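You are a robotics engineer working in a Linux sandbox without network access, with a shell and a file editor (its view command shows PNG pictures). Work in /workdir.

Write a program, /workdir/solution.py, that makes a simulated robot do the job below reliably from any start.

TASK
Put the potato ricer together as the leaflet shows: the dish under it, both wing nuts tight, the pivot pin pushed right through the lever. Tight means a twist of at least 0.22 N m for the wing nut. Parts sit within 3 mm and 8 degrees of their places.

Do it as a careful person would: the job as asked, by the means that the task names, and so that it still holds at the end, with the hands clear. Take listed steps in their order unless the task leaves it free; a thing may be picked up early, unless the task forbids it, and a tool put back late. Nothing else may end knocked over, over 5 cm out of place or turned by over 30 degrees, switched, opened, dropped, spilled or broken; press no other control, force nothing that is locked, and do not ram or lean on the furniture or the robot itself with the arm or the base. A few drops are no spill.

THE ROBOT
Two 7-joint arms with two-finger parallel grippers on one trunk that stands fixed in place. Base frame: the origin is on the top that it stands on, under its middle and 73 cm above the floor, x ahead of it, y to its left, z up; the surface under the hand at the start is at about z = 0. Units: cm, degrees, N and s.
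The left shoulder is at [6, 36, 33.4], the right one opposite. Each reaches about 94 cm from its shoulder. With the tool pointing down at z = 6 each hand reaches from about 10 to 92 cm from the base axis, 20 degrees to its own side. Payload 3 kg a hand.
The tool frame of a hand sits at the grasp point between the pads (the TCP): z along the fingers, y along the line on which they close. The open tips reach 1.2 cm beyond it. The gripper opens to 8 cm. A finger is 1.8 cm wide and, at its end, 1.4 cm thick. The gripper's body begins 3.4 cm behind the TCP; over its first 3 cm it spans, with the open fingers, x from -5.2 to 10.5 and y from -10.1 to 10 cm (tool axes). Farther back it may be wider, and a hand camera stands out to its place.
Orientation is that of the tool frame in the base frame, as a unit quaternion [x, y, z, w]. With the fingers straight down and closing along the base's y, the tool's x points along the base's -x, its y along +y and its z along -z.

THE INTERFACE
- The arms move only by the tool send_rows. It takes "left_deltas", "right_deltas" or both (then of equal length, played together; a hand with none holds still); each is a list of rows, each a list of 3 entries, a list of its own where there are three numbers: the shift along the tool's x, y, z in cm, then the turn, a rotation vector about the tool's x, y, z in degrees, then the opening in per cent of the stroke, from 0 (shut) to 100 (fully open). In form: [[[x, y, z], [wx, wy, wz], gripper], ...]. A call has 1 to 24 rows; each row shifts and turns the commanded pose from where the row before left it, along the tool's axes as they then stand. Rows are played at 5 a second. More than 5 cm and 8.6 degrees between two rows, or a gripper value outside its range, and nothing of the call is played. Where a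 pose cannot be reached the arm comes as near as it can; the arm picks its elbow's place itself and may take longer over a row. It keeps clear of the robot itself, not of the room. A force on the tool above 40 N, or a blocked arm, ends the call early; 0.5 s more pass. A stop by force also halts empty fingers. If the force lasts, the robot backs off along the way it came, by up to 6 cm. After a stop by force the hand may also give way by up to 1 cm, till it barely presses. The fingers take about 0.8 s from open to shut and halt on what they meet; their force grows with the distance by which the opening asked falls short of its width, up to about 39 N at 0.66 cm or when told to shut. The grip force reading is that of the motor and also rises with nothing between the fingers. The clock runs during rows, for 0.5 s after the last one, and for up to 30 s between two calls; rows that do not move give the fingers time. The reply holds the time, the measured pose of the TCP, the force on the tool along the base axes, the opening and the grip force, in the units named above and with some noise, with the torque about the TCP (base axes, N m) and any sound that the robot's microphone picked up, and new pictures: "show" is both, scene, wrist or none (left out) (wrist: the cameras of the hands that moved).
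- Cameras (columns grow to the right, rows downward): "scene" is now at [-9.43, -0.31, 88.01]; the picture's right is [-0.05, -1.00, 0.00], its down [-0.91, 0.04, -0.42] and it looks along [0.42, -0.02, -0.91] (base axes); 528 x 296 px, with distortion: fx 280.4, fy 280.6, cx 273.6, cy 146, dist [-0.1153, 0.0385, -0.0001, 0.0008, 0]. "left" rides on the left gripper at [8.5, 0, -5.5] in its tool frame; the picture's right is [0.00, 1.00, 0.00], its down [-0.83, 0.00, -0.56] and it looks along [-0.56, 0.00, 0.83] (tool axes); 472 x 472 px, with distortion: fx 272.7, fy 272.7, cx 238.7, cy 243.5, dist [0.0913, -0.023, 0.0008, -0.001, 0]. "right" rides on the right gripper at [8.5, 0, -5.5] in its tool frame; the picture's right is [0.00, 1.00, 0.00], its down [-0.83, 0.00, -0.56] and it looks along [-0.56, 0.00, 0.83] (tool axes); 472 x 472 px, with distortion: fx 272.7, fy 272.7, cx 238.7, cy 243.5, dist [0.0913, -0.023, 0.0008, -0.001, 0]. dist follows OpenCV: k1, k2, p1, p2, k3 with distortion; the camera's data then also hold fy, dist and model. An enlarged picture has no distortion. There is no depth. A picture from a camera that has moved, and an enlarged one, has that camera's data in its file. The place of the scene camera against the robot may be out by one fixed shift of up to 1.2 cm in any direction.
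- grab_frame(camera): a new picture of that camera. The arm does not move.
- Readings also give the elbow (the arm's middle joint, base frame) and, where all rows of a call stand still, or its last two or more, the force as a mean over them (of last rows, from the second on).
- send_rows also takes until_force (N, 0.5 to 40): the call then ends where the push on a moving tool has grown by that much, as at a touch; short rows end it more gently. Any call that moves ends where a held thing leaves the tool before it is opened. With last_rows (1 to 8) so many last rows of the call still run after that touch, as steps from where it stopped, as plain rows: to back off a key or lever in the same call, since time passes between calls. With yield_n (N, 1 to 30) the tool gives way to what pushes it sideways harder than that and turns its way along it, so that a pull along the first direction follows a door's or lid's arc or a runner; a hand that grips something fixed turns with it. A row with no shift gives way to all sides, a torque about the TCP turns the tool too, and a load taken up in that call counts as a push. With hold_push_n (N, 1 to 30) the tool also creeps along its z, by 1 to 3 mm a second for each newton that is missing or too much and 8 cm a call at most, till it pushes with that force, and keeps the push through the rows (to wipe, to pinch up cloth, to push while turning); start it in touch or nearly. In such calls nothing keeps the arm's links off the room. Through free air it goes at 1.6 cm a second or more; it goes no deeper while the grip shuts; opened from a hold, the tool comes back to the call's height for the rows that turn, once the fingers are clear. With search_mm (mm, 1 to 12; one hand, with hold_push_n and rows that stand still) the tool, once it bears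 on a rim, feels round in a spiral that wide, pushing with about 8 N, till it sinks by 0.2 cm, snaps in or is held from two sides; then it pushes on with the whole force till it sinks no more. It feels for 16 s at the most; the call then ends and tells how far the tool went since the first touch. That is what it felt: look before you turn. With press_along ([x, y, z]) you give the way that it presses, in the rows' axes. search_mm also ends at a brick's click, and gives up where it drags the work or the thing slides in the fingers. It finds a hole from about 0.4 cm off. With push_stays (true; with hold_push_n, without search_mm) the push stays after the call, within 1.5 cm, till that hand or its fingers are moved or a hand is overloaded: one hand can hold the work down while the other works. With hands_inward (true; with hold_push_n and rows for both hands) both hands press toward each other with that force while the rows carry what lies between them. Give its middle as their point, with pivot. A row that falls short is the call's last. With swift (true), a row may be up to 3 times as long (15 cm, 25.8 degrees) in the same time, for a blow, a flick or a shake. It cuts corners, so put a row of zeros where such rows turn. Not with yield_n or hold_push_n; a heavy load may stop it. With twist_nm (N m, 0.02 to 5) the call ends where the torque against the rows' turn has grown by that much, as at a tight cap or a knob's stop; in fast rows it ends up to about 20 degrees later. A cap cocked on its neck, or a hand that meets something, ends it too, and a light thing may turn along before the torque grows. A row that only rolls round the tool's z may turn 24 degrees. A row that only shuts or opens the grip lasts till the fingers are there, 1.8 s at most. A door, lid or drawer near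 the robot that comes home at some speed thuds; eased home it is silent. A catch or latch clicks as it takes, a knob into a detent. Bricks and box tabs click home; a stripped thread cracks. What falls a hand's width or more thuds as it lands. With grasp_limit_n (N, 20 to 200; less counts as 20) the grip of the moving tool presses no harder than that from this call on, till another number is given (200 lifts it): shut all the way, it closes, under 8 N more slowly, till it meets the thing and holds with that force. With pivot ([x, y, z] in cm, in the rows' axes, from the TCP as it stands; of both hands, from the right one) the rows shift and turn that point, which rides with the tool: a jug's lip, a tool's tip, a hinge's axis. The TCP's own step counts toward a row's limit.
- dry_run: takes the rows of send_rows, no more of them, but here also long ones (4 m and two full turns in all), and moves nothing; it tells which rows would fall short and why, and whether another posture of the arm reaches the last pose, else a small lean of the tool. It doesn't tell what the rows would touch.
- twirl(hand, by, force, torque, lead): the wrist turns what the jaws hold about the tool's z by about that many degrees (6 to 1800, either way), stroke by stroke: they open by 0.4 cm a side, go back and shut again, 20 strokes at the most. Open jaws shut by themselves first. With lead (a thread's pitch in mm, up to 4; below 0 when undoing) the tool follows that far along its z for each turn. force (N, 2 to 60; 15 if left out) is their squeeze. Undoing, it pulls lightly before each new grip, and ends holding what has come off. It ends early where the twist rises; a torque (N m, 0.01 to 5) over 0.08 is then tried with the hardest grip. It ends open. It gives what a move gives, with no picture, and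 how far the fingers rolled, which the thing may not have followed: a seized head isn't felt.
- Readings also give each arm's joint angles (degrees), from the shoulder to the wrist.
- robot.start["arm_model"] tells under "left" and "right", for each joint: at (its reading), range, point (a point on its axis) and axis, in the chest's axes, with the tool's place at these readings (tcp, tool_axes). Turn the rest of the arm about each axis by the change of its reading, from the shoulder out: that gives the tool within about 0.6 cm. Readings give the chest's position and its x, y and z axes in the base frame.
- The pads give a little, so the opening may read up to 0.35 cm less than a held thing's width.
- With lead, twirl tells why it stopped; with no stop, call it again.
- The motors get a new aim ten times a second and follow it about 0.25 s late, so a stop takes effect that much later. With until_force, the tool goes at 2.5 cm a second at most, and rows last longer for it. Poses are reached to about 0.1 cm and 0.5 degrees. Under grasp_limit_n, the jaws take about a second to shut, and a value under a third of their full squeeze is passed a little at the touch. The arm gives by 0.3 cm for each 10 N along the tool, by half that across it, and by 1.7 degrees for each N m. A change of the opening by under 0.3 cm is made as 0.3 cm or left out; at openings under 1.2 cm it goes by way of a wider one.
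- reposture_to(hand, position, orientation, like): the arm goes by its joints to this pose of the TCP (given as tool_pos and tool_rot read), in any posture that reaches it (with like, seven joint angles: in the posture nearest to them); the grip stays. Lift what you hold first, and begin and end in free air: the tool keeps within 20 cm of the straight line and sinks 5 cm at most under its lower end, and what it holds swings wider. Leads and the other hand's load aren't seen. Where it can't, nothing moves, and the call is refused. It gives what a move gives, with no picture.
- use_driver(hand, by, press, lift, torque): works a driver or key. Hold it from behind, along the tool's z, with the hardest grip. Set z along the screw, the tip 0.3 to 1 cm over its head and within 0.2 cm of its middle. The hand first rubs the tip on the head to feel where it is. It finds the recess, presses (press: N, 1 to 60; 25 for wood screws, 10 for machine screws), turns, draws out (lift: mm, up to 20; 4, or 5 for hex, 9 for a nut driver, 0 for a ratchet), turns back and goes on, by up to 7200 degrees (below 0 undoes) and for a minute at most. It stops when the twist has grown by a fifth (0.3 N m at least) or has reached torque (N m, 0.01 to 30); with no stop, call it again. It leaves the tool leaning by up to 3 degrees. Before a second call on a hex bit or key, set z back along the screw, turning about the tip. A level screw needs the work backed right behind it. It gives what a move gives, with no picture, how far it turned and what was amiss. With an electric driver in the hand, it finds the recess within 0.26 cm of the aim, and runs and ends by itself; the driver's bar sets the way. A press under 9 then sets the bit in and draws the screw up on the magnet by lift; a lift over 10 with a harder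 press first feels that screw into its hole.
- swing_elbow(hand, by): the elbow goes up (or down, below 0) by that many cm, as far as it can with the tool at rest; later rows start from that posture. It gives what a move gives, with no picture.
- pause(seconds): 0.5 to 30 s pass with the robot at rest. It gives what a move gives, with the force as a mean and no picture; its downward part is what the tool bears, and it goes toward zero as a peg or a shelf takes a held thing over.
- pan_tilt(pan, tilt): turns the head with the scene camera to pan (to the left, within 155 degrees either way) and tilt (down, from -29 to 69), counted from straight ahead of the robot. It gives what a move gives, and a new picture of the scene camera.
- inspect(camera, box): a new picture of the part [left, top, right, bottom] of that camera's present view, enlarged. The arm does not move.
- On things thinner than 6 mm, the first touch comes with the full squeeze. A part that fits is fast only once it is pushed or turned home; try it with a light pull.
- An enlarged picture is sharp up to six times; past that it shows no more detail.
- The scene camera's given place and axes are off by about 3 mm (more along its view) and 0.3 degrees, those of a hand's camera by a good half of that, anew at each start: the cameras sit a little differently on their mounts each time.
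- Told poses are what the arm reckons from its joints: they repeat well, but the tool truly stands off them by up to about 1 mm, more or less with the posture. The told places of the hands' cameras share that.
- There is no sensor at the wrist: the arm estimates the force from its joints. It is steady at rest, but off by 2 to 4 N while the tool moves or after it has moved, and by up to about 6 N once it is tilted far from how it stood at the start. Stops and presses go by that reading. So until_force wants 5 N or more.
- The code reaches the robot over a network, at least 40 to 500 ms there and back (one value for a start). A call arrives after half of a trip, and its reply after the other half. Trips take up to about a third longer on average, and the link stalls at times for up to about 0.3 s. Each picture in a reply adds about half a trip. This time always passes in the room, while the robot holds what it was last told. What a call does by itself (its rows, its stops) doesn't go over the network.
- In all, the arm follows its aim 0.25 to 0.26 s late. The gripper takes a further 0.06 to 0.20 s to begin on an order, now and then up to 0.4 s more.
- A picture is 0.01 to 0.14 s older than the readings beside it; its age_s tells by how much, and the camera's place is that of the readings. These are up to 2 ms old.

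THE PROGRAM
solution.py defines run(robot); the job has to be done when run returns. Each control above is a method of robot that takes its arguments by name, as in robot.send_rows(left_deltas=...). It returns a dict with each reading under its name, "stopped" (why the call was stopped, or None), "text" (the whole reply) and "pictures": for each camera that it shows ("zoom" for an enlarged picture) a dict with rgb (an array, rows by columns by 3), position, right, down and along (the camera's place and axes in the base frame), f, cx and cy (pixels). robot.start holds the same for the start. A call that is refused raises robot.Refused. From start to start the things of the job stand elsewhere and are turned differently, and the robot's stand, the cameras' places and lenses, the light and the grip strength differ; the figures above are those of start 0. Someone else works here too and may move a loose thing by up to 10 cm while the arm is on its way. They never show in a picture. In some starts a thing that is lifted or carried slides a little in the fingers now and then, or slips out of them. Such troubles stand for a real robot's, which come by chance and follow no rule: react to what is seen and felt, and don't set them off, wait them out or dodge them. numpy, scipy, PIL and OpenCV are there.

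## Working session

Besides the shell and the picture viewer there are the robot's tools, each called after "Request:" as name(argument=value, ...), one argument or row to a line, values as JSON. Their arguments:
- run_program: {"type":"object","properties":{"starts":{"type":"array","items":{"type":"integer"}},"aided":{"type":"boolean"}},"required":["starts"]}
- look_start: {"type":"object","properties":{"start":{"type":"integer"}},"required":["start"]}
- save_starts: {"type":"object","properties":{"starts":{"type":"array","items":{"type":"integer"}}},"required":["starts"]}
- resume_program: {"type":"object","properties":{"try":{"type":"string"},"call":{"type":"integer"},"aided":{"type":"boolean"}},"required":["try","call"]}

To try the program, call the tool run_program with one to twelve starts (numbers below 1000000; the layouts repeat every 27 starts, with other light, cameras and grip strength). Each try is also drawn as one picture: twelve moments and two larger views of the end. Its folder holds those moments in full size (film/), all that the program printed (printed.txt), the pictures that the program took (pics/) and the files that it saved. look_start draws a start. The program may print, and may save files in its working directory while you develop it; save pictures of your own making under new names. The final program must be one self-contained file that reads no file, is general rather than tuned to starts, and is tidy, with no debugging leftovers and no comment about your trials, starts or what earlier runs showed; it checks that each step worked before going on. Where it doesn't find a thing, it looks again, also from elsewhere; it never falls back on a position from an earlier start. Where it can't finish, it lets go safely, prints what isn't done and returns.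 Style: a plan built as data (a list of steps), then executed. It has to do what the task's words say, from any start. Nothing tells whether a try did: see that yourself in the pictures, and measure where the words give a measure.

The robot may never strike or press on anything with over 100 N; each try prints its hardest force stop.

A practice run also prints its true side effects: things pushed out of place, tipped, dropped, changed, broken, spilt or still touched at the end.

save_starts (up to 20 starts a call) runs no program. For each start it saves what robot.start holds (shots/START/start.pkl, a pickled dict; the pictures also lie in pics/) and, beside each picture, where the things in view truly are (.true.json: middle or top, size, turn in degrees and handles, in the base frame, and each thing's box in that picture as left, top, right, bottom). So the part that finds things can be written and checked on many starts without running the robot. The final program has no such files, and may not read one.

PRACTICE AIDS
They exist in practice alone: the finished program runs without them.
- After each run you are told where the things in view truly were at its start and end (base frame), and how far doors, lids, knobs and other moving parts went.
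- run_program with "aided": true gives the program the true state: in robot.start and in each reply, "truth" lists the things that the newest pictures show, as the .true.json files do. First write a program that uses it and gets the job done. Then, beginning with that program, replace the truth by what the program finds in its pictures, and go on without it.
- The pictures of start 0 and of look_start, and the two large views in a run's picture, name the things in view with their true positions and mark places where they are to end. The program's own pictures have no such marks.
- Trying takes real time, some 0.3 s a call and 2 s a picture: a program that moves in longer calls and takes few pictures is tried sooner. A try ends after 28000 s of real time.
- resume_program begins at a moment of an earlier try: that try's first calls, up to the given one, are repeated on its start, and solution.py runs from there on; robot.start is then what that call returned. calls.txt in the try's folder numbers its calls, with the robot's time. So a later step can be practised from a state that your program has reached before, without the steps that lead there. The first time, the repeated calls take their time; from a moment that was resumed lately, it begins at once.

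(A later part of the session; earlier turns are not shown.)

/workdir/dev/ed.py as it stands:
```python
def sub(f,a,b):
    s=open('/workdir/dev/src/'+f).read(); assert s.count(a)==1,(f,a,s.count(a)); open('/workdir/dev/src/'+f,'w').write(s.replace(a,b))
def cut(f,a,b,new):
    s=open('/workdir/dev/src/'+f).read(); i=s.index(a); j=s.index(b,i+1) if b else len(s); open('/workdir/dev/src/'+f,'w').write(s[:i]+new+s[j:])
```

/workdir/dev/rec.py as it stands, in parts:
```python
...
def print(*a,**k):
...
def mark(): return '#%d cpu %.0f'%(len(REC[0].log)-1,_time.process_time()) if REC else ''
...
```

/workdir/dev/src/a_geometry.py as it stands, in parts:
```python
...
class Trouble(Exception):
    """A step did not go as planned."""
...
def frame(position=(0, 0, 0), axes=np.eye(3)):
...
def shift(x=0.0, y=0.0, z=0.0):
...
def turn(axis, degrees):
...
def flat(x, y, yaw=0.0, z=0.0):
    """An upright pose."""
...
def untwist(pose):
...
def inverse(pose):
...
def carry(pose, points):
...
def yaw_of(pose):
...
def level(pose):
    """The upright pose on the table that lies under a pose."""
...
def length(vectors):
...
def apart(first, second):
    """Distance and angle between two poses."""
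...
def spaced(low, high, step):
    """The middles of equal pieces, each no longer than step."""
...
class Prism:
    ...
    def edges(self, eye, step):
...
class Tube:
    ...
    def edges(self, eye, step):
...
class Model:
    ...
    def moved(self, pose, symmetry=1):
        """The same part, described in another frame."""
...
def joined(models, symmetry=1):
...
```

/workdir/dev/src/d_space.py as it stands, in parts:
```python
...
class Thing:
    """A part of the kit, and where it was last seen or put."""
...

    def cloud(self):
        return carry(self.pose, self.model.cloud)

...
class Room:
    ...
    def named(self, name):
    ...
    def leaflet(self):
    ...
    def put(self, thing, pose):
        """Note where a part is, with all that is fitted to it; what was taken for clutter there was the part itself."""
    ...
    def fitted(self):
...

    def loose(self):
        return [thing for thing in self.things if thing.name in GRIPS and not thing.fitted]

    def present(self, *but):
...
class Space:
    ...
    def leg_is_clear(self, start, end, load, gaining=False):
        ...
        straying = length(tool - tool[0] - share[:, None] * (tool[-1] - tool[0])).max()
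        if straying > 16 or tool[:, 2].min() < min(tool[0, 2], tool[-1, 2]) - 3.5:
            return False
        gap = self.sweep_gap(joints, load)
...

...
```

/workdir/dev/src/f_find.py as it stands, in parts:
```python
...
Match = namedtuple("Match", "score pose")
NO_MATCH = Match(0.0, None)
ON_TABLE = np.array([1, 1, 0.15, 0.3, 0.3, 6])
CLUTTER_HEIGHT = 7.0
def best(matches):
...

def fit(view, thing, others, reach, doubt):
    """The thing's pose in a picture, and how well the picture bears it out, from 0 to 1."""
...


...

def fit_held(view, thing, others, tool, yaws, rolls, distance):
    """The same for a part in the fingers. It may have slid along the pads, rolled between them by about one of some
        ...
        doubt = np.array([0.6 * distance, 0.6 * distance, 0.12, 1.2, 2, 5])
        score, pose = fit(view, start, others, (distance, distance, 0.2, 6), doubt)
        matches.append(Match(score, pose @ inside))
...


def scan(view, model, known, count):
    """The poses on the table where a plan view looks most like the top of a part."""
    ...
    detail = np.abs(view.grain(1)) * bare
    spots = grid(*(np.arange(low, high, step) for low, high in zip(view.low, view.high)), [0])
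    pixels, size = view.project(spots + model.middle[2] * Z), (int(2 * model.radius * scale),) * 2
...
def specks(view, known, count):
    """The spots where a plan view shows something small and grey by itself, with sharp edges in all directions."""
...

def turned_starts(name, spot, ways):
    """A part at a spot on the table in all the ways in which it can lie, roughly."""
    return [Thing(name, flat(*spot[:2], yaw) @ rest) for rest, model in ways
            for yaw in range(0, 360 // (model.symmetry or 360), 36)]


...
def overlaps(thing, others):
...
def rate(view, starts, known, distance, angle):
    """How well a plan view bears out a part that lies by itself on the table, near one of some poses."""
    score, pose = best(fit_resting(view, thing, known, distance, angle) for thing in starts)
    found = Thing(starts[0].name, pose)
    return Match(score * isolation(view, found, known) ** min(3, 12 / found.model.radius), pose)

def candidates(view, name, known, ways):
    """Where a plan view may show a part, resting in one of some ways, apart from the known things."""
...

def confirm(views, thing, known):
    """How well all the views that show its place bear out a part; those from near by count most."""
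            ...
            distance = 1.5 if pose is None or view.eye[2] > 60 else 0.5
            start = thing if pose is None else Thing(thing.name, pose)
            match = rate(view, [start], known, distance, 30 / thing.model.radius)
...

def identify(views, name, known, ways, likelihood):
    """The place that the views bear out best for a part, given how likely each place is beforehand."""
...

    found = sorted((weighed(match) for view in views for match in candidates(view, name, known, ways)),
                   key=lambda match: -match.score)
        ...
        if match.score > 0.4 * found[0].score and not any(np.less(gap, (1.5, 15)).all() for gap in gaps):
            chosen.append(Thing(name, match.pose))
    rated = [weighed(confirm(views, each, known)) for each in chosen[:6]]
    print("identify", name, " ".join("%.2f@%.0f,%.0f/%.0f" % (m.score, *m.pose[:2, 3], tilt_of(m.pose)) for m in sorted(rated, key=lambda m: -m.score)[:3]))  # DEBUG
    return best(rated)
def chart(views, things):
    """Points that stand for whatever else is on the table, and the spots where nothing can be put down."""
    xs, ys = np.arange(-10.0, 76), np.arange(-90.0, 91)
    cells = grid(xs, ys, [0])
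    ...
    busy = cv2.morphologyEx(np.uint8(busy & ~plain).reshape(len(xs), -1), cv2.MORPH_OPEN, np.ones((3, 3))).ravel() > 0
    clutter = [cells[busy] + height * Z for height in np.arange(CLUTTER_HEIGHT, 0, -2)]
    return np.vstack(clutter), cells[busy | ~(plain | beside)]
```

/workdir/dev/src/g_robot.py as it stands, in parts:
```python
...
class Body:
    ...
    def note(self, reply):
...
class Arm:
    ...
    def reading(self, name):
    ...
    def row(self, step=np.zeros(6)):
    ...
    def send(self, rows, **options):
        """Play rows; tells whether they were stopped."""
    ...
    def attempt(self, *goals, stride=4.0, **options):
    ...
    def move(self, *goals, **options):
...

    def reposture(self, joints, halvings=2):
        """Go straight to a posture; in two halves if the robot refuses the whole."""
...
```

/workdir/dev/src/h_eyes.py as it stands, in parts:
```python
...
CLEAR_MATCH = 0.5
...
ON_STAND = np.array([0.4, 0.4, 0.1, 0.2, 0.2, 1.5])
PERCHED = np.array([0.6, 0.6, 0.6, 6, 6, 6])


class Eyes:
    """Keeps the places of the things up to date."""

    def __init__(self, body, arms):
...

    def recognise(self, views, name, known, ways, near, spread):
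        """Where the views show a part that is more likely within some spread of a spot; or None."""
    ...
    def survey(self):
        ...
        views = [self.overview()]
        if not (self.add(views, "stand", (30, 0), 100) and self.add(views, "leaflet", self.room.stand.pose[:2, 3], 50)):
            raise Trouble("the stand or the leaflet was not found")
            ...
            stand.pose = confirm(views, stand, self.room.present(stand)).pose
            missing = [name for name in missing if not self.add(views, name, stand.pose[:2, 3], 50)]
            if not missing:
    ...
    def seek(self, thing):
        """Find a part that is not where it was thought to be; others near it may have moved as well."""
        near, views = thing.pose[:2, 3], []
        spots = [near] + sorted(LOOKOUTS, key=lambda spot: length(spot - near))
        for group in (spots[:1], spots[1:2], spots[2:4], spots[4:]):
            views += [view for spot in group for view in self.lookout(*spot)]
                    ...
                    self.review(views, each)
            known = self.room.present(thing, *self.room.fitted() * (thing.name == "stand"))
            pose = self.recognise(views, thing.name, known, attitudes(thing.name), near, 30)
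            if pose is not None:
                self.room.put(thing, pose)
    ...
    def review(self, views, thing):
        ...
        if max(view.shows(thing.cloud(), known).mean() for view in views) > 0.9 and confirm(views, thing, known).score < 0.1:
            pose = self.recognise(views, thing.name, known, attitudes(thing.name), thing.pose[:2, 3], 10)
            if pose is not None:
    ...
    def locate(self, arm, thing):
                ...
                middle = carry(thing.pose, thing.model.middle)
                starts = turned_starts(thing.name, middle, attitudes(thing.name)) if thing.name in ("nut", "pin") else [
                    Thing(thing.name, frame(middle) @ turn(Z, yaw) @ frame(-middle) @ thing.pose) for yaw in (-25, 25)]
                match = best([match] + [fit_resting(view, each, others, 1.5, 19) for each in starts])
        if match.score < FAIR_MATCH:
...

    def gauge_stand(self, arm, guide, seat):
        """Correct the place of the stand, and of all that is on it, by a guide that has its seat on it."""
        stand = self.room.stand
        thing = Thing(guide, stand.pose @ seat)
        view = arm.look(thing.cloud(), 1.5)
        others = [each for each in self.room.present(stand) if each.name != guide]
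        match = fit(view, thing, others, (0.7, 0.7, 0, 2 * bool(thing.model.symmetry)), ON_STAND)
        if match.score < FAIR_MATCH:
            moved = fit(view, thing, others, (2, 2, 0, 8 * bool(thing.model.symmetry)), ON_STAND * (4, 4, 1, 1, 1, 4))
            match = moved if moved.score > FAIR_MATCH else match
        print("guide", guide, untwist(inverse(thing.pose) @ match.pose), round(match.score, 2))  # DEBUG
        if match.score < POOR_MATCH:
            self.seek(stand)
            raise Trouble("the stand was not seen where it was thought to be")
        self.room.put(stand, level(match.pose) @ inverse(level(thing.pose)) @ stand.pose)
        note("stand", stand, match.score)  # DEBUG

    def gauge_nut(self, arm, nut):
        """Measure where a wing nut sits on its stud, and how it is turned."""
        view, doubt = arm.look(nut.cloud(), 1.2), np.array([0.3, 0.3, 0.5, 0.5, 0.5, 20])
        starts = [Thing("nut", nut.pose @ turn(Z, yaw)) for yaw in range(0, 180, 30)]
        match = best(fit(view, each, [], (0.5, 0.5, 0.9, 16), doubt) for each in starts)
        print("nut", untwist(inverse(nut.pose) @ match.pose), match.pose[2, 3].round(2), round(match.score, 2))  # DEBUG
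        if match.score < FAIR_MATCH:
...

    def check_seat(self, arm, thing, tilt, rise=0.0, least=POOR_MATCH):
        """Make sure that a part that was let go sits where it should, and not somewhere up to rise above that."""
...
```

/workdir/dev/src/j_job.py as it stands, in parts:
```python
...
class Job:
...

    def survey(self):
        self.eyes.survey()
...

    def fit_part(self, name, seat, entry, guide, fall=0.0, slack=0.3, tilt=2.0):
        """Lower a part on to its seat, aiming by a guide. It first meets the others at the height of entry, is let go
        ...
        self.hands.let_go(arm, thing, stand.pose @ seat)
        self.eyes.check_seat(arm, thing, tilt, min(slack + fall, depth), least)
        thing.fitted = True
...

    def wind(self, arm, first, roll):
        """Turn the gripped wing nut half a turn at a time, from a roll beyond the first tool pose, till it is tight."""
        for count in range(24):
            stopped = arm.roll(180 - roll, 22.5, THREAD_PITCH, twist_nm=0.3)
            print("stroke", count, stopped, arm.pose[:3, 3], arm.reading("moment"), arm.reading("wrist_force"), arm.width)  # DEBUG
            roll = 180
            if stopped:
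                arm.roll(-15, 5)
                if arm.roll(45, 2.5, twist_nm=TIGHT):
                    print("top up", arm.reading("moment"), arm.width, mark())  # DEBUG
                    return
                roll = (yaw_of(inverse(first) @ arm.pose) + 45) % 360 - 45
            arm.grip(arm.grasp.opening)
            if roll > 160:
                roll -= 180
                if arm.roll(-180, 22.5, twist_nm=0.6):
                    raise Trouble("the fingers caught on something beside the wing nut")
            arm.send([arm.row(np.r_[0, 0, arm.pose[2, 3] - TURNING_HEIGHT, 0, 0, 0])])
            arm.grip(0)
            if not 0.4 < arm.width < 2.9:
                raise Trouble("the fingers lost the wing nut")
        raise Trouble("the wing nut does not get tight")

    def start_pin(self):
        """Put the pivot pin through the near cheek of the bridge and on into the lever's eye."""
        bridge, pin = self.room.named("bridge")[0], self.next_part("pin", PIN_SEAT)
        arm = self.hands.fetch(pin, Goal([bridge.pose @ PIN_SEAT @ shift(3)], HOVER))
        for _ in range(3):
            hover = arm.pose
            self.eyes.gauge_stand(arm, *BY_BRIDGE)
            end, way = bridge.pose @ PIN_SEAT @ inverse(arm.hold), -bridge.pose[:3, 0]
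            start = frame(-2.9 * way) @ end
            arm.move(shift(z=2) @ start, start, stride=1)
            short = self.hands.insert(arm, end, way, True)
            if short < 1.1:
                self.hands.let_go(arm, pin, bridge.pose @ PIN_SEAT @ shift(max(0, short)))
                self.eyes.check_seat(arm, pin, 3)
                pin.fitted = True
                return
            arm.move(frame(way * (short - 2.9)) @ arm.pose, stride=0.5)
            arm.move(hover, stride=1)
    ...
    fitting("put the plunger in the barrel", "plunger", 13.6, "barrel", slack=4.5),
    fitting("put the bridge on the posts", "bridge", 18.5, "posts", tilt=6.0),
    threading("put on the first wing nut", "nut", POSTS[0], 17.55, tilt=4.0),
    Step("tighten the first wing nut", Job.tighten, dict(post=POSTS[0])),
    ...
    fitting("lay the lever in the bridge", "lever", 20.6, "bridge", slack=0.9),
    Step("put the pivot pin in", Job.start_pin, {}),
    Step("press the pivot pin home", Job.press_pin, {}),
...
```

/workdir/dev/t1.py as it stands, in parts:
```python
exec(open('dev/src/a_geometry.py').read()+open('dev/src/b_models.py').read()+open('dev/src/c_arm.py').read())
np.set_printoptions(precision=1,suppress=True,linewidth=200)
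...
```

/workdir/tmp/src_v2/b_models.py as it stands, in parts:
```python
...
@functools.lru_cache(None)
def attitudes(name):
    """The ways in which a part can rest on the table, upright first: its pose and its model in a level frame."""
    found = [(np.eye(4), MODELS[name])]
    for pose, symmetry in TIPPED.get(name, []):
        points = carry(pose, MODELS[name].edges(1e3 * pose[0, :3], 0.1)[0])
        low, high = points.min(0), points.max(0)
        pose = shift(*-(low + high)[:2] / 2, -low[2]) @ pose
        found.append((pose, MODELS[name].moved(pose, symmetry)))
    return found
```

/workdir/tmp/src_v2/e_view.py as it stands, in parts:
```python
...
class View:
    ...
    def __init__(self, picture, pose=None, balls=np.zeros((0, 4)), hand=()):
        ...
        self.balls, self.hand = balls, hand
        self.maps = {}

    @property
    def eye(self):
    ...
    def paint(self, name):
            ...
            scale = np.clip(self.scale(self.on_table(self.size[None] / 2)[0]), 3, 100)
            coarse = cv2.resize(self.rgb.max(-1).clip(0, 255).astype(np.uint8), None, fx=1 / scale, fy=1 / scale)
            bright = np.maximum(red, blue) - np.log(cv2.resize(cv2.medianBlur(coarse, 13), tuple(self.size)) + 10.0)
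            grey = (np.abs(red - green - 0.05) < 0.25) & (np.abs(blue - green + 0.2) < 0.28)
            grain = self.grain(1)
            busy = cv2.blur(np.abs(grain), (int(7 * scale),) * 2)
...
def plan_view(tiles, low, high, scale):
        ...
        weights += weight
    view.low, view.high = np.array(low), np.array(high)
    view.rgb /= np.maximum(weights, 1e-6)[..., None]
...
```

```bash
cd /workdir; python3 - <<'E'
exec(open('/workdir/dev/ed.py').read())
# routes
sub('d_space.py','''        if straying > 16 or tool[:, 2].min() < min(tool[0, 2], tool[-1, 2]) - 3.5:
''','''        if straying > 16 or tool[:, 2].min() < min(tool[0, 2], tool[-1, 2]) - (0.6 if len(load) else 3.5):
''')
sub('g_robot.py','halvings=2','halvings=3')
# things carry their models
sub('b_models.py','def attitudes(name):','def attitudes(name, model):')
sub('b_models.py','found = [(np.eye(4), MODELS[name])]','found = [(np.eye(4), model)]')
sub('b_models.py','carry(pose, MODELS[name].edges(','carry(pose, model.edges(')
sub('b_models.py','found.append((pose, MODELS[name].moved(pose, symmetry)))','found.append((pose, model.moved(pose, symmetry)))')
sub('d_space.py','''    def cloud(self):
''','''    def at(self, pose):
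        return Thing(self.name, pose, self.model)

    def attitudes(self):
        return attitudes(self.name, self.model)

    def cloud(self):
''')
sub('d_space.py','''    def loose(self):''','''    def assembly(self):
        """The stand and all that is fitted to it, as one thing."""
        stand = self.stand
        parts = [each.model.moved(inverse(stand.pose) @ each.pose) for each in self.fitted()]
        return Thing("stand", stand.pose, joined([stand.model] + parts)) if parts else stand

    def loose(self):''')
cut('f_find.py','def fit(','def fit_held','''def fit(view, thing, others, reach, doubt, certain=False):
    """The thing's pose in a picture, and how well the picture bears it out, from 0 to 1. Unless it is certain to be
    there, its colours count too, and how much of it shows."""
    model, trial = thing.model, thing.at(thing.pose)
    others = [each for each in others if each is not thing]
    for settle in (lambda: outline.search(trial.pose, reach), lambda: outline.refine(trial.pose, thing.pose, doubt)):
        outline = Outline(view, trial, others)
        if len(outline.points) < 8:
            return Match(0.0, thing.pose)
        trial.pose = settle()
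    agreement = outline.agreement(trial.pose, 0.8 + 0.03 * outline.scale)[0]
    if certain:
        return Match(agreement * min(1, len(outline.points) / 40), trial.pose)
    points = trial.cloud()
    seen = view.shows(points, others + [trial])
    colours = [view.read(view.paint(paint), view.project(points[seen & (model.paints == paint)]))
               for paint in {shape.paint for shape in model.shapes[:2]}]
    colour = min([each.mean() for each in colours if len(each)], default=0.5)
    return Match(agreement * min(1, 0.2 + 1.5 * colour) * min(1, 0.3 + outline.share), trial.pose)


def fit_resting(view, thing, others, distance, angle):
    """The same for a part that rests on the table, within a distance and a turn of where it is thought to be."""
    rest, model = min(thing.attitudes(), key=lambda each: length(each[0][2, :3] - thing.pose[2, :3]))
    lying = Thing(thing.name, level(thing.pose @ inverse(rest)), model)
    score, pose = fit(view, lying, [each for each in others if each is not thing],
                      (distance, distance, 0, angle * bool(model.symmetry)), ON_TABLE)
    return Match(score, level(pose) @ rest)


''')
sub('f_find.py','(distance, distance, 0.2, 6), doubt)','(distance, distance, 0.2, 6), doubt, certain=True)')
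sub('f_find.py','def turned_starts(name, spot, ways):','def turned_starts(thing, spot, ways):')
sub('f_find.py','return [Thing(name, flat(*spot[:2], yaw) @ rest) for','return [thing.at(flat(*spot[:2], yaw) @ rest) for')
sub('f_find.py','found = Thing(starts[0].name, pose)','found = starts[0].at(pose)')
cut('f_find.py','def candidates','def confirm','''def candidates(view, thing, known, ways):
    """Where a plan view may show a part, resting in one of some ways, apart from the known things."""
    found = []
    if thing.name == "nut":
        found += [rate(view, turned_starts(thing, spot, ways), known, 1.4, 20) for spot in specks(view, known, 4)]
    else:
        for rest, model in ways:
            poses, step = scan(view, model, known, 4)
            found += [rate(view, [thing.at(pose @ rest)], known, 1.5 * step, np.degrees(2 * step / model.radius))
                      for pose in poses]
    return [match for match in found if not overlaps(thing.at(match.pose), known)]


''')
sub('f_find.py','else Thing(thing.name, pose)','else thing.at(pose)')
sub('f_find.py','def identify(views, name, known','def identify(views, thing, known')
sub('f_find.py','candidates(view, name, known, ways)),','candidates(view, thing, known, ways)),')
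sub('f_find.py','chosen.append(Thing(name, match.pose))','chosen.append(thing.at(match.pose))')
sub('f_find.py','print("identify", name,','print("identify", thing.name,')
sub('f_find.py','''    clutter = [cells[busy] + height * Z for height in np.arange(CLUTTER_HEIGHT, 0, -2)]
''','''    leaflet = next(each for each in things if each.name == "leaflet")
    tops = (1.75 * carry(inverse(leaflet.pose), cells)[:, 1]).clip(CLUTTER_HEIGHT, leaflet.model.high[2] + 1)
    clutter = [cells[busy] + share * np.outer(tops[busy], Z) for share in (1, 0.75, 0.5, 0.25)]
''')
sub('f_find.py','''    """Points that stand for whatever else is on the table, and the spots where nothing can be put down."""''','''    """Points that stand for whatever else is on the table, and the spots where nothing can be put down.
    What stands as far back as the leaflet is taken to be as tall."""''')
# black in close-ups
sub('e_view.py','''            coarse = cv2.resize(self.rgb.max(-1).clip(0, 255).astype(np.uint8), None, fx=1 / scale, fy=1 / scale)
            bright = np.maximum(red, blue) - np.log(cv2.resize(cv2.medianBlur(coarse, 13), tuple(self.size)) + 10.0)
''','''            coarse = cv2.resize(self.rgb.max(-1).clip(0, 255).astype(np.uint8), None, fx=1 / scale, fy=1 / scale)
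            usual = cv2.resize(cv2.medianBlur(coarse, 13), tuple(self.size)) if self.extent else np.percentile(coarse, 65)
            bright = np.maximum(red, blue) - np.log(usual + 10.0)
''')
sub('e_view.py','''        self.maps = {}

    @property''','''        self.extent, self.maps = None, {}

    @property''')
sub('e_view.py','view.low, view.high = np.array(low), np.array(high)','view.extent = tuple(zip(low, high))')
sub('f_find.py','for low, high in zip(view.low, view.high))','for low, high in view.extent)')
# eyes
cut('h_eyes.py','    def recognise','    def survey','''    def recognise(self, views, thing, known, ways, spread):
        """Where the views show a part that is more likely within some spread of its present pose; or None."""
        def likelihood(pose):
            errors = sum(thing.name == name and length(pose[:2, 3] - spot) < 2 for name, spot in self.mistaken)
            return 0.6 ** errors / (1 + max(0, length((pose - thing.pose)[:2, 3]) / spread - 1) ** 2)

        score, pose = identify(views, thing, known, ways, likelihood)
        return pose if score > LEAST_FROM_AFAR.get(thing.name, 0.17) else None

    def add(self, views, name, near, spread):
        thing = Thing(name, near)
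        thing.pose = self.recognise(views, thing, self.room.present(), thing.attitudes()[:1], spread)
        if thing.pose is not None:
            self.room.things.append(thing)
        return thing.pose is not None

''')
sub('h_eyes.py','self.add(views, "stand", (30, 0), 100) and self.add(views, "leaflet", self.room.stand.pose[:2, 3], 50)','self.add(views, "stand", shift(30), 100) and self.add(views, "leaflet", self.room.stand.pose, 50)')
sub('h_eyes.py','self.add(views, name, stand.pose[:2, 3], 50)','self.add(views, name, stand.pose, 50)')
sub('h_eyes.py','''            known = self.room.present(thing, *self.room.fitted() * (thing.name == "stand"))
            pose = self.recognise(views, thing.name, known, attitudes(thing.name), near, 30)
''','''            pose = self.recognise(views, whole, self.room.present(thing, *parts), whole.attitudes(), 30)
''')
sub('h_eyes.py','''        near, views = thing.pose[:2, 3], []
''','''        near, views = thing.pose[:2, 3], []
        whole, parts = (self.room.assembly(), self.room.fitted()) if thing.name == "stand" else (thing, [])
''')
sub('h_eyes.py','self.recognise(views, thing.name, known, attitudes(thing.name), thing.pose[:2, 3], 10)','self.recognise(views, thing, known, thing.attitudes(), 10)')
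sub('h_eyes.py','''                starts = turned_starts(thing.name, middle, attitudes(thing.name)) if thing.name in ("nut", "pin") else [
                    Thing(thing.name, frame(middle) @ turn(Z, yaw) @ frame(-middle) @ thing.pose) for yaw in (-25, 25)]
''','''                starts = turned_starts(thing, middle, thing.attitudes()) if thing.name in ("nut", "pin") else [
                    thing.at(frame(middle) @ turn(Z, yaw) @ frame(-middle) @ thing.pose) for yaw in (-25, 25)]
''')
cut('h_eyes.py','    def gauge_stand','    def gauge_nut','''    def gauge_stand(self, arm, guide, seat):
        """Correct the place of the stand, and of all that is on it, by a guide that has its seat on it.
        If the guide does not show well, make sure at least that the whole has not been moved."""
        stand = self.room.stand
        thing = Thing(guide, stand.pose @ seat)
        others = [each for each in self.room.present(stand) if each.name != guide]
        match = fit(arm.look(thing.cloud(), 1.5), thing, others, (0.7, 0.7, 0, 2 * bool(thing.model.symmetry)), ON_STAND)
        print("guide", guide, untwist(inverse(thing.pose) @ match.pose), round(match.score, 2))  # DEBUG
        if match.score < FAIR_MATCH:
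            thing, others = self.room.assembly(), self.room.present(stand, *self.room.fitted())
            view = arm.look(thing.cloud(), 1.5)
            match = best(fit(view, thing, others, size * np.array([1, 1, 0, 4]), ON_STAND * (size, size, 1, 1, 1, size), True)
                         for size in (0.5, 2.5))
            print("whole", untwist(inverse(thing.pose) @ match.pose), round(match.score, 2))  # DEBUG
            if match.score < FAIR_MATCH:
                self.seek(stand)
                raise Trouble("the stand was not seen where it was thought to be")
            if np.less(apart(thing.pose, match.pose), (0.35, 2)).all():
                return
        self.room.put(stand, level(match.pose) @ inverse(level(thing.pose)) @ stand.pose)
        note("stand", stand, match.score)  # DEBUG

''')
sub('h_eyes.py','starts = [Thing("nut", nut.pose @ turn(Z, yaw))','starts = [nut.at(nut.pose @ turn(Z, yaw))')
cut('h_eyes.py','    def check_seat',None,'''    def gauge_lever(self, arm, lever):
        """Measure where the lever lies along its slots."""
        view, doubt = arm.look(lever.cloud(), 1), np.array([0.2, 0.6, 0.02, 0.1, 0.1, 0.5])
        match = fit(view, lever, self.room.present(), (0.2, 1.5, 0, 0), doubt, certain=True)
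        print("lever", untwist(inverse(lever.pose) @ match.pose), round(match.score, 2))  # DEBUG
        if match.score > FAIR_MATCH:
            lever.pose = lever.pose @ shift(y=(inverse(lever.pose) @ match.pose)[1, 3])
        note("lever", lever, match.score)  # DEBUG

    def find_on_stand(self, arm, thing, play, rise):
        """Where a part is that has either slid to its seat, where it has some play, or stopped up to rise above it."""
        view, others = arm.look(np.vstack([thing.cloud(), thing.cloud() + rise * Z]), 1), self.room.present(thing)
        reach, doubt = (*0.8 * play[:3], 0), 0.5 * play
        starts = [thing.at(thing.pose @ turn(X, tilt)) for tilt in spaced(-play[3], play[3], 10)]
        seated = best(fit(view, each, others, reach, doubt) for each in starts)
        print("seat", thing.name, untwist(inverse(thing.pose) @ seated.pose), round(seated.score, 2))  # DEBUG
        if seated.score > CLEAR_MATCH:
            return seated
        starts = [thing.at(shift(z=height) @ thing.pose) for height in spaced(0, rise + 1, 1.5)]
        perched = best(fit(view, each, others, (1, 1, 0.8, 0), PERCHED) for each in starts)
        print("perched", thing.name, untwist(inverse(thing.pose) @ perched.pose), round(perched.score, 2))  # DEBUG
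        return perched if perched.score > 1.3 * seated.score + 0.1 else seated

    def check_seat(self, arm, thing, rise=0.0, least=POOR_MATCH):
        """Make sure that a part that was let go sits in its place, with a second look from higher up if in doubt."""
        play, match = np.array(PLAY.get(thing.name, SNUG)), NO_MATCH
        for lift in (0, 5):
            if lift:
                arm.move(shift(z=lift) @ arm.pose)
            match = best([self.find_on_stand(arm, thing, play, rise), match])
            if match.score > least and np.less(np.abs(untwist(inverse(thing.pose) @ match.pose)), play + 0.2)[:5].all():
                note("seated", thing, match.score)  # DEBUG
                return
        thing.pose, thing.lost = thing.pose if match.score < least else match.pose, match.score < least
        raise Trouble(f"the {thing.name} does not sit in its place")
''')
sub('h_eyes.py','''PERCHED = np.array([0.6, 0.6, 0.6, 6, 6, 6])
''','''PERCHED = np.array([0.6, 0.6, 0.6, 6, 6, 6])

# How far a part that sits in its place may seem to be shifted along its axes and turned about them.
SNUG = (0.4, 0.4, 0.4, 4.5, 4.5, 4)
PLAY = {"bridge": (0.4, 0.4, 0.4, 13, 4, 4), "nut": (0.4, 0.4, 0.4, 5, 5, 8), "lever": (0.3, 1.3, 0.1, 1, 4, 2)}
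''')
# job
sub('j_job.py','slack=0.3, tilt=2.0):','slack=0.3):')
sub('j_job.py','self.eyes.check_seat(arm, thing, tilt, min(slack + fall, depth), least)','self.eyes.check_seat(arm, thing, min(slack + fall, depth), least)')
s=open('dev/src/j_job.py').read().replace('self.eyes.check_seat(arm, pin, 3)','self.eyes.check_seat(arm, pin)').replace(', tilt=6.0)',')').replace(', tilt=4.0)',')'); open('dev/src/j_job.py','w').write(s)
cut('j_job.py','    def wind','    def start_pin','''    def wind(self, arm, first, roll):
        """Turn the gripped wing nut half a turn at a time, from a roll beyond the first tool pose, till it is tight.
        Each new grip is taken halfway toward where the nut has drawn the hand."""
        for _ in range(24):
            stopped = arm.roll(180 - roll, 22.5, THREAD_PITCH, twist_nm=0.3)
            print("stroke", _, stopped, arm.pose[:3, 3], arm.reading("moment"), arm.reading("wrist_force"), arm.width)  # DEBUG
            roll, drawn = 180, arm.pose
            if stopped:
                arm.roll(-15, 5)
                if arm.roll(45, 2.5, twist_nm=TIGHT):
                    print("top up", arm.reading("moment"), arm.width, mark())  # DEBUG
                    return
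                roll = (yaw_of(inverse(first) @ arm.pose) + 45) % 360 - 45
            arm.grip(arm.grasp.opening)
            if roll > 160:
                roll -= 180
                if arm.roll(-180, 22.5, twist_nm=0.6):
                    raise Trouble("the fingers caught on something beside the wing nut")
            centre = np.r_[(drawn + arm.pose)[:2, 3] / 2, TURNING_HEIGHT]
            arm.send([arm.row(np.r_[carry(inverse(arm.pose), centre), 0, 0, 0])])
            arm.grip(0)
            if not 0.4 < arm.width < 2.9:
                raise Trouble("the fingers lost the wing nut")
        raise Trouble("the wing nut does not get tight")

    def line_up_lever(self):
        """Slide the lever along its slots till its eye is in line with the holes in the bridge."""
        lever, grasp = self.room.named("lever")[0], grasps("lever")[0]
        grips = [each for each in grasps("lever") if each.width == grasp.width and each.cost < 10]
        paths = [(each.cost, [shift(z=rise) @ lever.pose @ each.pose for rise in (5, 0)]) for each in grips]
        arm, (_, end) = self.hands.reach(paths, grasp.opening, [lever])
        grasp = grasp._replace(pose=inverse(lever.pose) @ end)
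        for _ in range(4):
            self.eyes.gauge_stand(arm, *BY_BRIDGE)
            self.eyes.gauge_lever(arm, lever)
            seat = self.room.stand.pose @ SEATS["lever"]
            if apart(seat, lever.pose)[0] < 0.15:
                return
            arm.move(shift(z=4) @ lever.pose @ grasp.pose)
            self.hands.close_on(arm, lever, grasp, lever.pose @ grasp.pose)
            lifted = [shift(z=0.3) @ pose @ grasp.pose for pose in (lever.pose, seat)]
            arm.attempt(*lifted, seat @ grasp.pose, stride=0.3, until_force=TOUCH)
            self.hands.let_go(arm, lever, arm.pose @ inverse(grasp.pose))
            lever.pose = seat @ shift(y=(inverse(seat) @ lever.pose)[1, 3])
        raise Trouble("the eye of the lever does not line up")

''')
sub('j_job.py','''    Step("put the pivot pin in"''','''    Step("line up the eye of the lever", Job.line_up_lever, {}),
    Step("put the pivot pin in"''')
E
grep -n "attitudes(\|recognise\|identify(" dev/*.py tmp/v6.py | head; cat tmp/v6.py; cat dev/plansim.py
```

```text
"""offline survey test on the saved lookouts"""
import os; os.environ['OMP_NUM_THREADS']=os.environ['OPENBLAS_NUM_THREADS']='1'
exec(open('/workdir/dev/L.py').read())
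from multiprocessing import Pool
import io
cv2.setNumThreads(1)
LAY=pickle.load(open('/workdir/tmp/layouts.pkl','rb'))
def views_of(run):
    log=load(run); V=[]; groups={}
    for c in log:
        if c['name']=='inspect' and (c['tag']=='scene' or c['tag'].startswith('look')): groups.setdefault((c['tag'],c['kw']['camera']),[]).append(c)
    for (tag,side),cs in groups.items():
        room=Room(); room.joints={s:np.array(cs[0]['state'][s+'_joint angles']) for s in SIDES}
        hand=FIXTURES.shapes+([] if side=='scene' else [block(*(np.array(b)+(-.1,.1)),pose=toolpose(cs[0],side)) for b in finger_boxes(cs[0]['state'][side+'_gripper_width'])+HAND_BOXES[:1]])
        tiles=[View(picture(c),balls=room.screens(View(picture(c)).eye),hand=hand) for c in cs]
        x,y=(16,58 if side=='left' else -58) if tag=='lookout' else map(int,tag.split()[1:]) if side!='scene' else (0,0)
        V.append(plan_view(tiles,*(TABLE if side=='scene' else ((x-25,y-30),(x+25,y+30))),9))
    return V
def job(run):
    V=views_of(run); n=int(run.split('start')[1])%27; T=[Thing(NAMES[t['name']],true_pose(t)) for t in LAY[n] if t['name'] in NAMES]
    lines=[]; globals()['print']=lambda *a:lines.append(' '.join(map(str,a)))
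    E=Eyes.__new__(Eyes); E.room=R=Room(); E.mistaken=[]; E.overview=lambda:V[0]; rest=[V[1:]]; E.lookout=lambda x,y:rest.pop() if rest else []
    t0=time.time(); out=run[-7:]+' '
    try: E.survey()
    except Trouble as e: out+=str(e)
    for l in lines:
        w=l.split(); ok=lambda e:min([length(t.pose[:2,3]-eval(e.split('@')[1].split('/')[0])) for t in T if t.name==w[1]],default=99)<3.5
        bad=[e for e in w[3:] if not ok(e)]
        out+='%s %s%s | '%(w[1][:3],'-' if len(w)<3 else w[2][1:4] if ok(w[2]) else '!!'+w[2],'/'+bad[0][1:4] if bad else '')
    errs=[(min(length(t.pose[:2,3]-k.pose[:2,3]) for t in T if t.name==k.name),k.name) for k in R.things if k.name!='leaflet']
    v=V[0]; im=draw(v,R.things,step=.3); C=R.clutter
    for P,col in((R.unusable,(0,0,255)),(C[C[:,2]==7]*(1,1,0),(255,0,0))):
        for x,y in v.project(P).astype(int): cv2.circle(im,(int(x),int(y)),2,col,-1)
    return out+'%.0fs'%(time.time()-t0)+' err med %.2f max %.2f %s'%(np.median([e[0] for e in errs]),*max(errs)),im
if __name__=='__main__':
    runs=sorted(os.path.basename(f) for f in glob.glob('/workdir/runs/023_*'))+R18
    runs=[r for r in runs if not sys.argv[1:] or r.split('start')[1] in sys.argv[1:]]
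    R=Pool(2).map(job,runs,1)
    for r in R: print(r[0])
    sheet('v4.png',[r[1] for r in R[:10]],2,.5)
"""runs the whole plan on the kinematic stand-in, with perfect sight"""
import os,sys,io,time,traceback; os.chdir('/workdir/tmp'); os.environ['OMP_NUM_THREADS']=os.environ['OPENBLAS_NUM_THREADS']='1'
exec(open('/workdir/dev/fake.py').read())
from multiprocessing import Pool
LAY=pickle.load(open('layouts.pkl','rb'))
def sim(n):
    G={}; exec(''.join(open(f).read() for f in sorted(glob.glob('/workdir/dev/src/*.py')))+open('/workdir/dev/rec.py').read(),G)
    out=io.StringIO(); G['print']=lambda *a,**k:print(*a,file=out); E=G['Eyes']; A=G['Arm']; F=Fake(G,n)
    def survey(s):
        R=s.room; R.things=[G['Thing'](G['NAMES'][t['name']],G['true_pose'](t)) for t in LAY[n] if t['name'] in G['NAMES']]
        P=[np.array([[-50,0,0.]])]
        for t in LAY[n]:
            if t['name'] not in G['NAMES'] and 'leaflet' not in t['name']:
                P.append(G['carry'](G['flat'](*t['centre'][:2],t['yaw']),G['grid'](*[np.arange(-x/2-1,x/2+1.5) for x in t['size'][:2]],[0])))
        if R.stand.pose[1,3]>0: P.append(G['grid'](np.arange(18,50.),np.arange(-60,-21.),[0]))
        P=np.vstack(P); R.clutter=np.vstack([P+[0,0,h] for h in(7,5,3,1)])
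        c=G['grid'](np.arange(-10,76.),np.arange(-90,91.),[0]); R.unusable=np.vstack([P,c[(np.hypot(c[:,0]+1,abs(c[:,1])-35)<13)|(c[:,0]<-8)]])
    E.survey=survey
    for m in('locate','gauge_hold','gauge_stand','gauge_nut','check_seat'): setattr(E,m,lambda *a:True)
    E.gauge_nut=lambda s,a,n:setattr(n,'pose',G['shift'](z=16.8)@G['level'](n.pose))
    A.calibrate=lambda s:None
    A.width=property(lambda s:max(s.opening,s.grasp.width if s.grasp else 0))
    roll=A.roll; cnt=[0]
    def r2(s,*a,**k):
        roll(s,*a,**k); c=k.get('twist_nm',1)<.5; cnt[0]+=c; return c and cnt[0]%4 in(3,0)
    S=G['Space']; route=S.route
    def rt(s,start,end,load):
        try: return route(s,start,end,load)
        except G['Trouble']:
            pickle.dump((s.side,s.points,s.balls,start,end,load,s.room.leaflet.pose),open(f'noway{n}_{F.t:.0f}.pkl','wb')); raise
    S.route=rt
    A.roll=r2; t0=time.time()
    try: G['work'](F)
    except Exception: print(traceback.format_exc(),file=out)
    open(f'plan{n}.txt','w').write(out.getvalue()); T=out.getvalue().split('\n')
    return f'{n} cpu {time.time()-t0:.0f} sim {F.t:.0f} '+[l for l in T if l.startswith('site')][0]+' '+' '.join('%s%s%s%s'%(w[1][:3],w[2][0].upper(),w[3].split('.')[0],'' if w[4] in('0.0','None') else '/'+w[4].split('.')[0]) for w in[l.split() for l in T if l.startswith('plan')])+''.join('\n    '+l[:150] for l in T if l.startswith(('While','Not done')) or 'Error' in l)
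if __name__=='__main__':
    for r in Pool(2).imap(sim,list(map(int,sys.argv[1:]))): print(r,flush=True)
```

```bash
cd /workdir; ls; ls dev dev/src tmp | head -100; wc -l dev/src/*; cat dev/build.sh; cat dev/rec.py
```

```text
__pycache__
dev
pics
runs
shots
solution.py
start0
tmp
dev:
L.py
build.sh
calls.py
d1.py
d2.py
d3.py
d4.py
e1.py
e2.py
e3.py
e4.py
e5.py
e6.py
e7.py
e8.py
e9.py
ed.py
fake.py
kin0.py
last.sh
layouts.py
meas.py
mont.py
plansim.py
rec.py
src
t1.py
x_asm.py
x_lib.py
x_more.py

dev/src:
a_geometry.py
b_models.py
c_arm.py
d_space.py
e_view.py
f_find.py
g_robot.py
h_eyes.py
i_hands.py
j_job.py

tmp:
a.png
all_a.png
b.png
dbg.txt
f1.png
f1.py
f2.py
f3.py
lay.png
laydraw.py
layouts.pkl
log.pkl
m1.png
m1.py
m2.png
m3.png
nw.py
p1.py
plan0.txt
plan1.txt
plan10.txt
plan11.txt
plan12.txt
plan13.txt
plan14.txt
plan15.txt
plan16.txt
plan17.txt
plan18.txt
plan19.txt
plan2.txt
plan20.txt
plan21.txt
plan22.txt
plan23.txt
plan24.txt
plan25.txt
plan26.txt
plan3.txt
plan4.txt
plan5.txt
plan6.txt
plan7.txt
plan8.txt
plan9.txt
plansim.txt
src_v1
src_v2
v1.py
v10.py
v2.py
v3.py
v4.png
v4.py
v4.txt
   261 dev/src/a_geometry.py
    89 dev/src/b_models.py
   105 dev/src/c_arm.py
   273 dev/src/d_space.py
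   213 dev/src/e_view.py
   204 dev/src/f_find.py
   172 dev/src/g_robot.py
   234 dev/src/h_eyes.py
   240 dev/src/i_hands.py
   344 dev/src/j_job.py
  2135 total
cd /workdir; cat dev/src/*.py "$@" > solution.py; python3 -m py_compile solution.py && wc -l solution.py

# ==== DEV ONLY ====
import pickle, time as _time, traceback
_dbg=open('dbg.txt','w'); _print=print
def print(*a,**k):
    k.pop('file',None); _print(*a,file=_dbg,flush=True,**k)
    if str(a[0]).startswith(('While','Not done','The potato')): _print(*a)
np.set_printoptions(precision=2, suppress=True, linewidth=200)
NAMES={'ricer stand':'stand','mash dish':'dish','spacer tube':'spacer','ricer cradle':'cradle','ricing sieve':'sieve','ricer barrel':'barrel','ricer plunger':'plunger','ricer bridge':'bridge','ricer lever':'lever','pivot pin':'pin','wing nut':'nut','ricer leaflet':'leaflet'}
def true_pose(t):
    n=NAMES[t['name']]; c=t['centre']; P=flat(c[0],c[1],t['yaw'],t['foot_top_z'][0])
    return P@{'bridge':shift(0,-0.35),'pin':shift(0.1),'leaflet':turn(Z,0)@shift(0,-9.65)}.get(n,np.eye(4))
class Rec:
    def __init__(s,robot):
        s.tag=''; s.r=robot; s.start={**({k:v for k,v in pickle.load(open('/workdir/runs/%s/ckpt%d.pkl'%RESUME,'rb'))['readings'].items()} if RESUME else {}),'pictures':{},**robot.start}; s.Refused=robot.Refused; s.log=[]; s.truth=[]; s.add('start',{},robot.start); s.tag=''
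    def add(s,name,kw,r):
        e={k:v for k,v in r.items() if k!='pictures'}
        e['pictures']={c:{k:(cv2.imencode('.png',v)[1] if k=='rgb' else v) for k,v in p.items()} for c,p in (r.get('pictures') or {}).items()}
        s.log.append((name,kw,e,getattr(s,'tag','')))
        for t in r.get('truth') or []:
            if t['name'] not in NAMES: continue
            same=[u for u in s.truth if u['name']==t['name']]
            if t['name'] in('spacer tube','wing nut'):
                same.sort(key=lambda u:length(np.subtract(u['centre'],t['centre'])))
                if len(same)<2 and same and length(np.subtract(same[0]['centre'],t['centre']))>1: same=[]
            if same: s.truth.remove(same[0])
            s.truth.append(t)
    def __getattr__(s,name):
        def f(**kw):
            try: r=getattr(s.r,name)(**kw)
            except s.Refused as e:
                s.log.append((name,kw,{'refused':str(e)},s.tag)); print('   #%d REFUSED'%(len(s.log)-1),name,e); raise
            s.add(name,kw,r)
            odd=[l for l in r.get('text','').split('\n') if not l.startswith(('left_','right_','chest','head pan','time','right joints','left joints','stops so far','taken','stopped in')) and l.strip() and 'of its own' not in l]
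            if r.get('stopped') or odd: print('   #%d'%(len(s.log)-1),name,(r.get('stopped') or '')[:90],'|'.join(odd)[:200])
            return r
        return f
    def save(s): pickle.dump(s.log,open('log.pkl','wb'))
REC=[]
def mark(): return '#%d cpu %.0f'%(len(REC[0].log)-1,_time.process_time()) if REC else ''
def note(label,thing,score):
    ts=[t for e in (REC[0].log[-1][2],) for t in e.get('truth') or [] if NAMES.get(t['name'])==thing.name] if REC else []
    if not ts: print('  ',label,thing.name,'%.2f'%score,thing.pose[:3,3],round(yaw_of(thing.pose),1),'tilt %.1f'%tilt_of(thing.pose),mark()); return
    t=min(ts,key=lambda t:length(np.subtract(t['centre'],thing.pose[:3,3]))); P=true_pose(t); sy=thing.model.symmetry
    print('  ',label,thing.name,'%.2f'%score,'err',(thing.pose-P)[:3,3],'yaw %.1f'%((yaw_of(thing.pose)-yaw_of(P)+180/sy)%(360/sy)-180/sy) if sy else '','tilt %.1f/%s'%(tilt_of(thing.pose),t['tilt']),mark())
RESUME=None; STOP_AT=99
def checkpoint(job,index,step):
    """saves the state before each step; with RESUME=(run, step) skips to it"""
    if index>=STOP_AT: return True
    if RESUME and index<=RESUME[1]:
        if index<RESUME[1]: return True
        S=pickle.load(open('/workdir/runs/%s/ckpt%d.pkl'%RESUME,'rb')); R=job.room
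        R.things=[Thing(n,p) for n,p,_,_ in S['things']]
        for t,(_,_,f,l) in zip(R.things,S['things']): t.fitted,t.lost=f,l
        R.clutter,R.unusable,R.mishaps,job.eyes.mistaken=S['room']; job.body.lenses=S['lenses']
        for h,a in job.arms.items(): a.opening,a.mount,a.way_out=S[h]
        job.body.note({**S['readings'],**{k:v for k,v in job.body.readings.items() if k!='pictures'}})
    print('==',index,step.title,job.body.readings['time'],mark())
    if REC:
        R=job.room; S=dict(things=[(t.name,t.pose,t.fitted,t.lost) for t in R.things],room=(R.clutter,R.unusable,R.mishaps,job.eyes.mistaken),lenses=job.body.lenses,readings={k:v for k,v in job.body.readings.items() if k!='pictures'})
        for h,a in job.arms.items(): S[h]=(a.opening,a.mount,a.way_out)
        pickle.dump(S,open('ckpt%d.pkl'%index,'wb'))
work=run
def run(robot):
    rec=Rec(robot); REC[:]=[rec]
    try: work(rec)
    except Exception: print(traceback.format_exc()); _print(traceback.format_exc()[-300:])
    rec.save()
def sync(rec,room):
    room.things=[Thing(NAMES[t['name']],true_pose(t)) for t in rec.truth]
```

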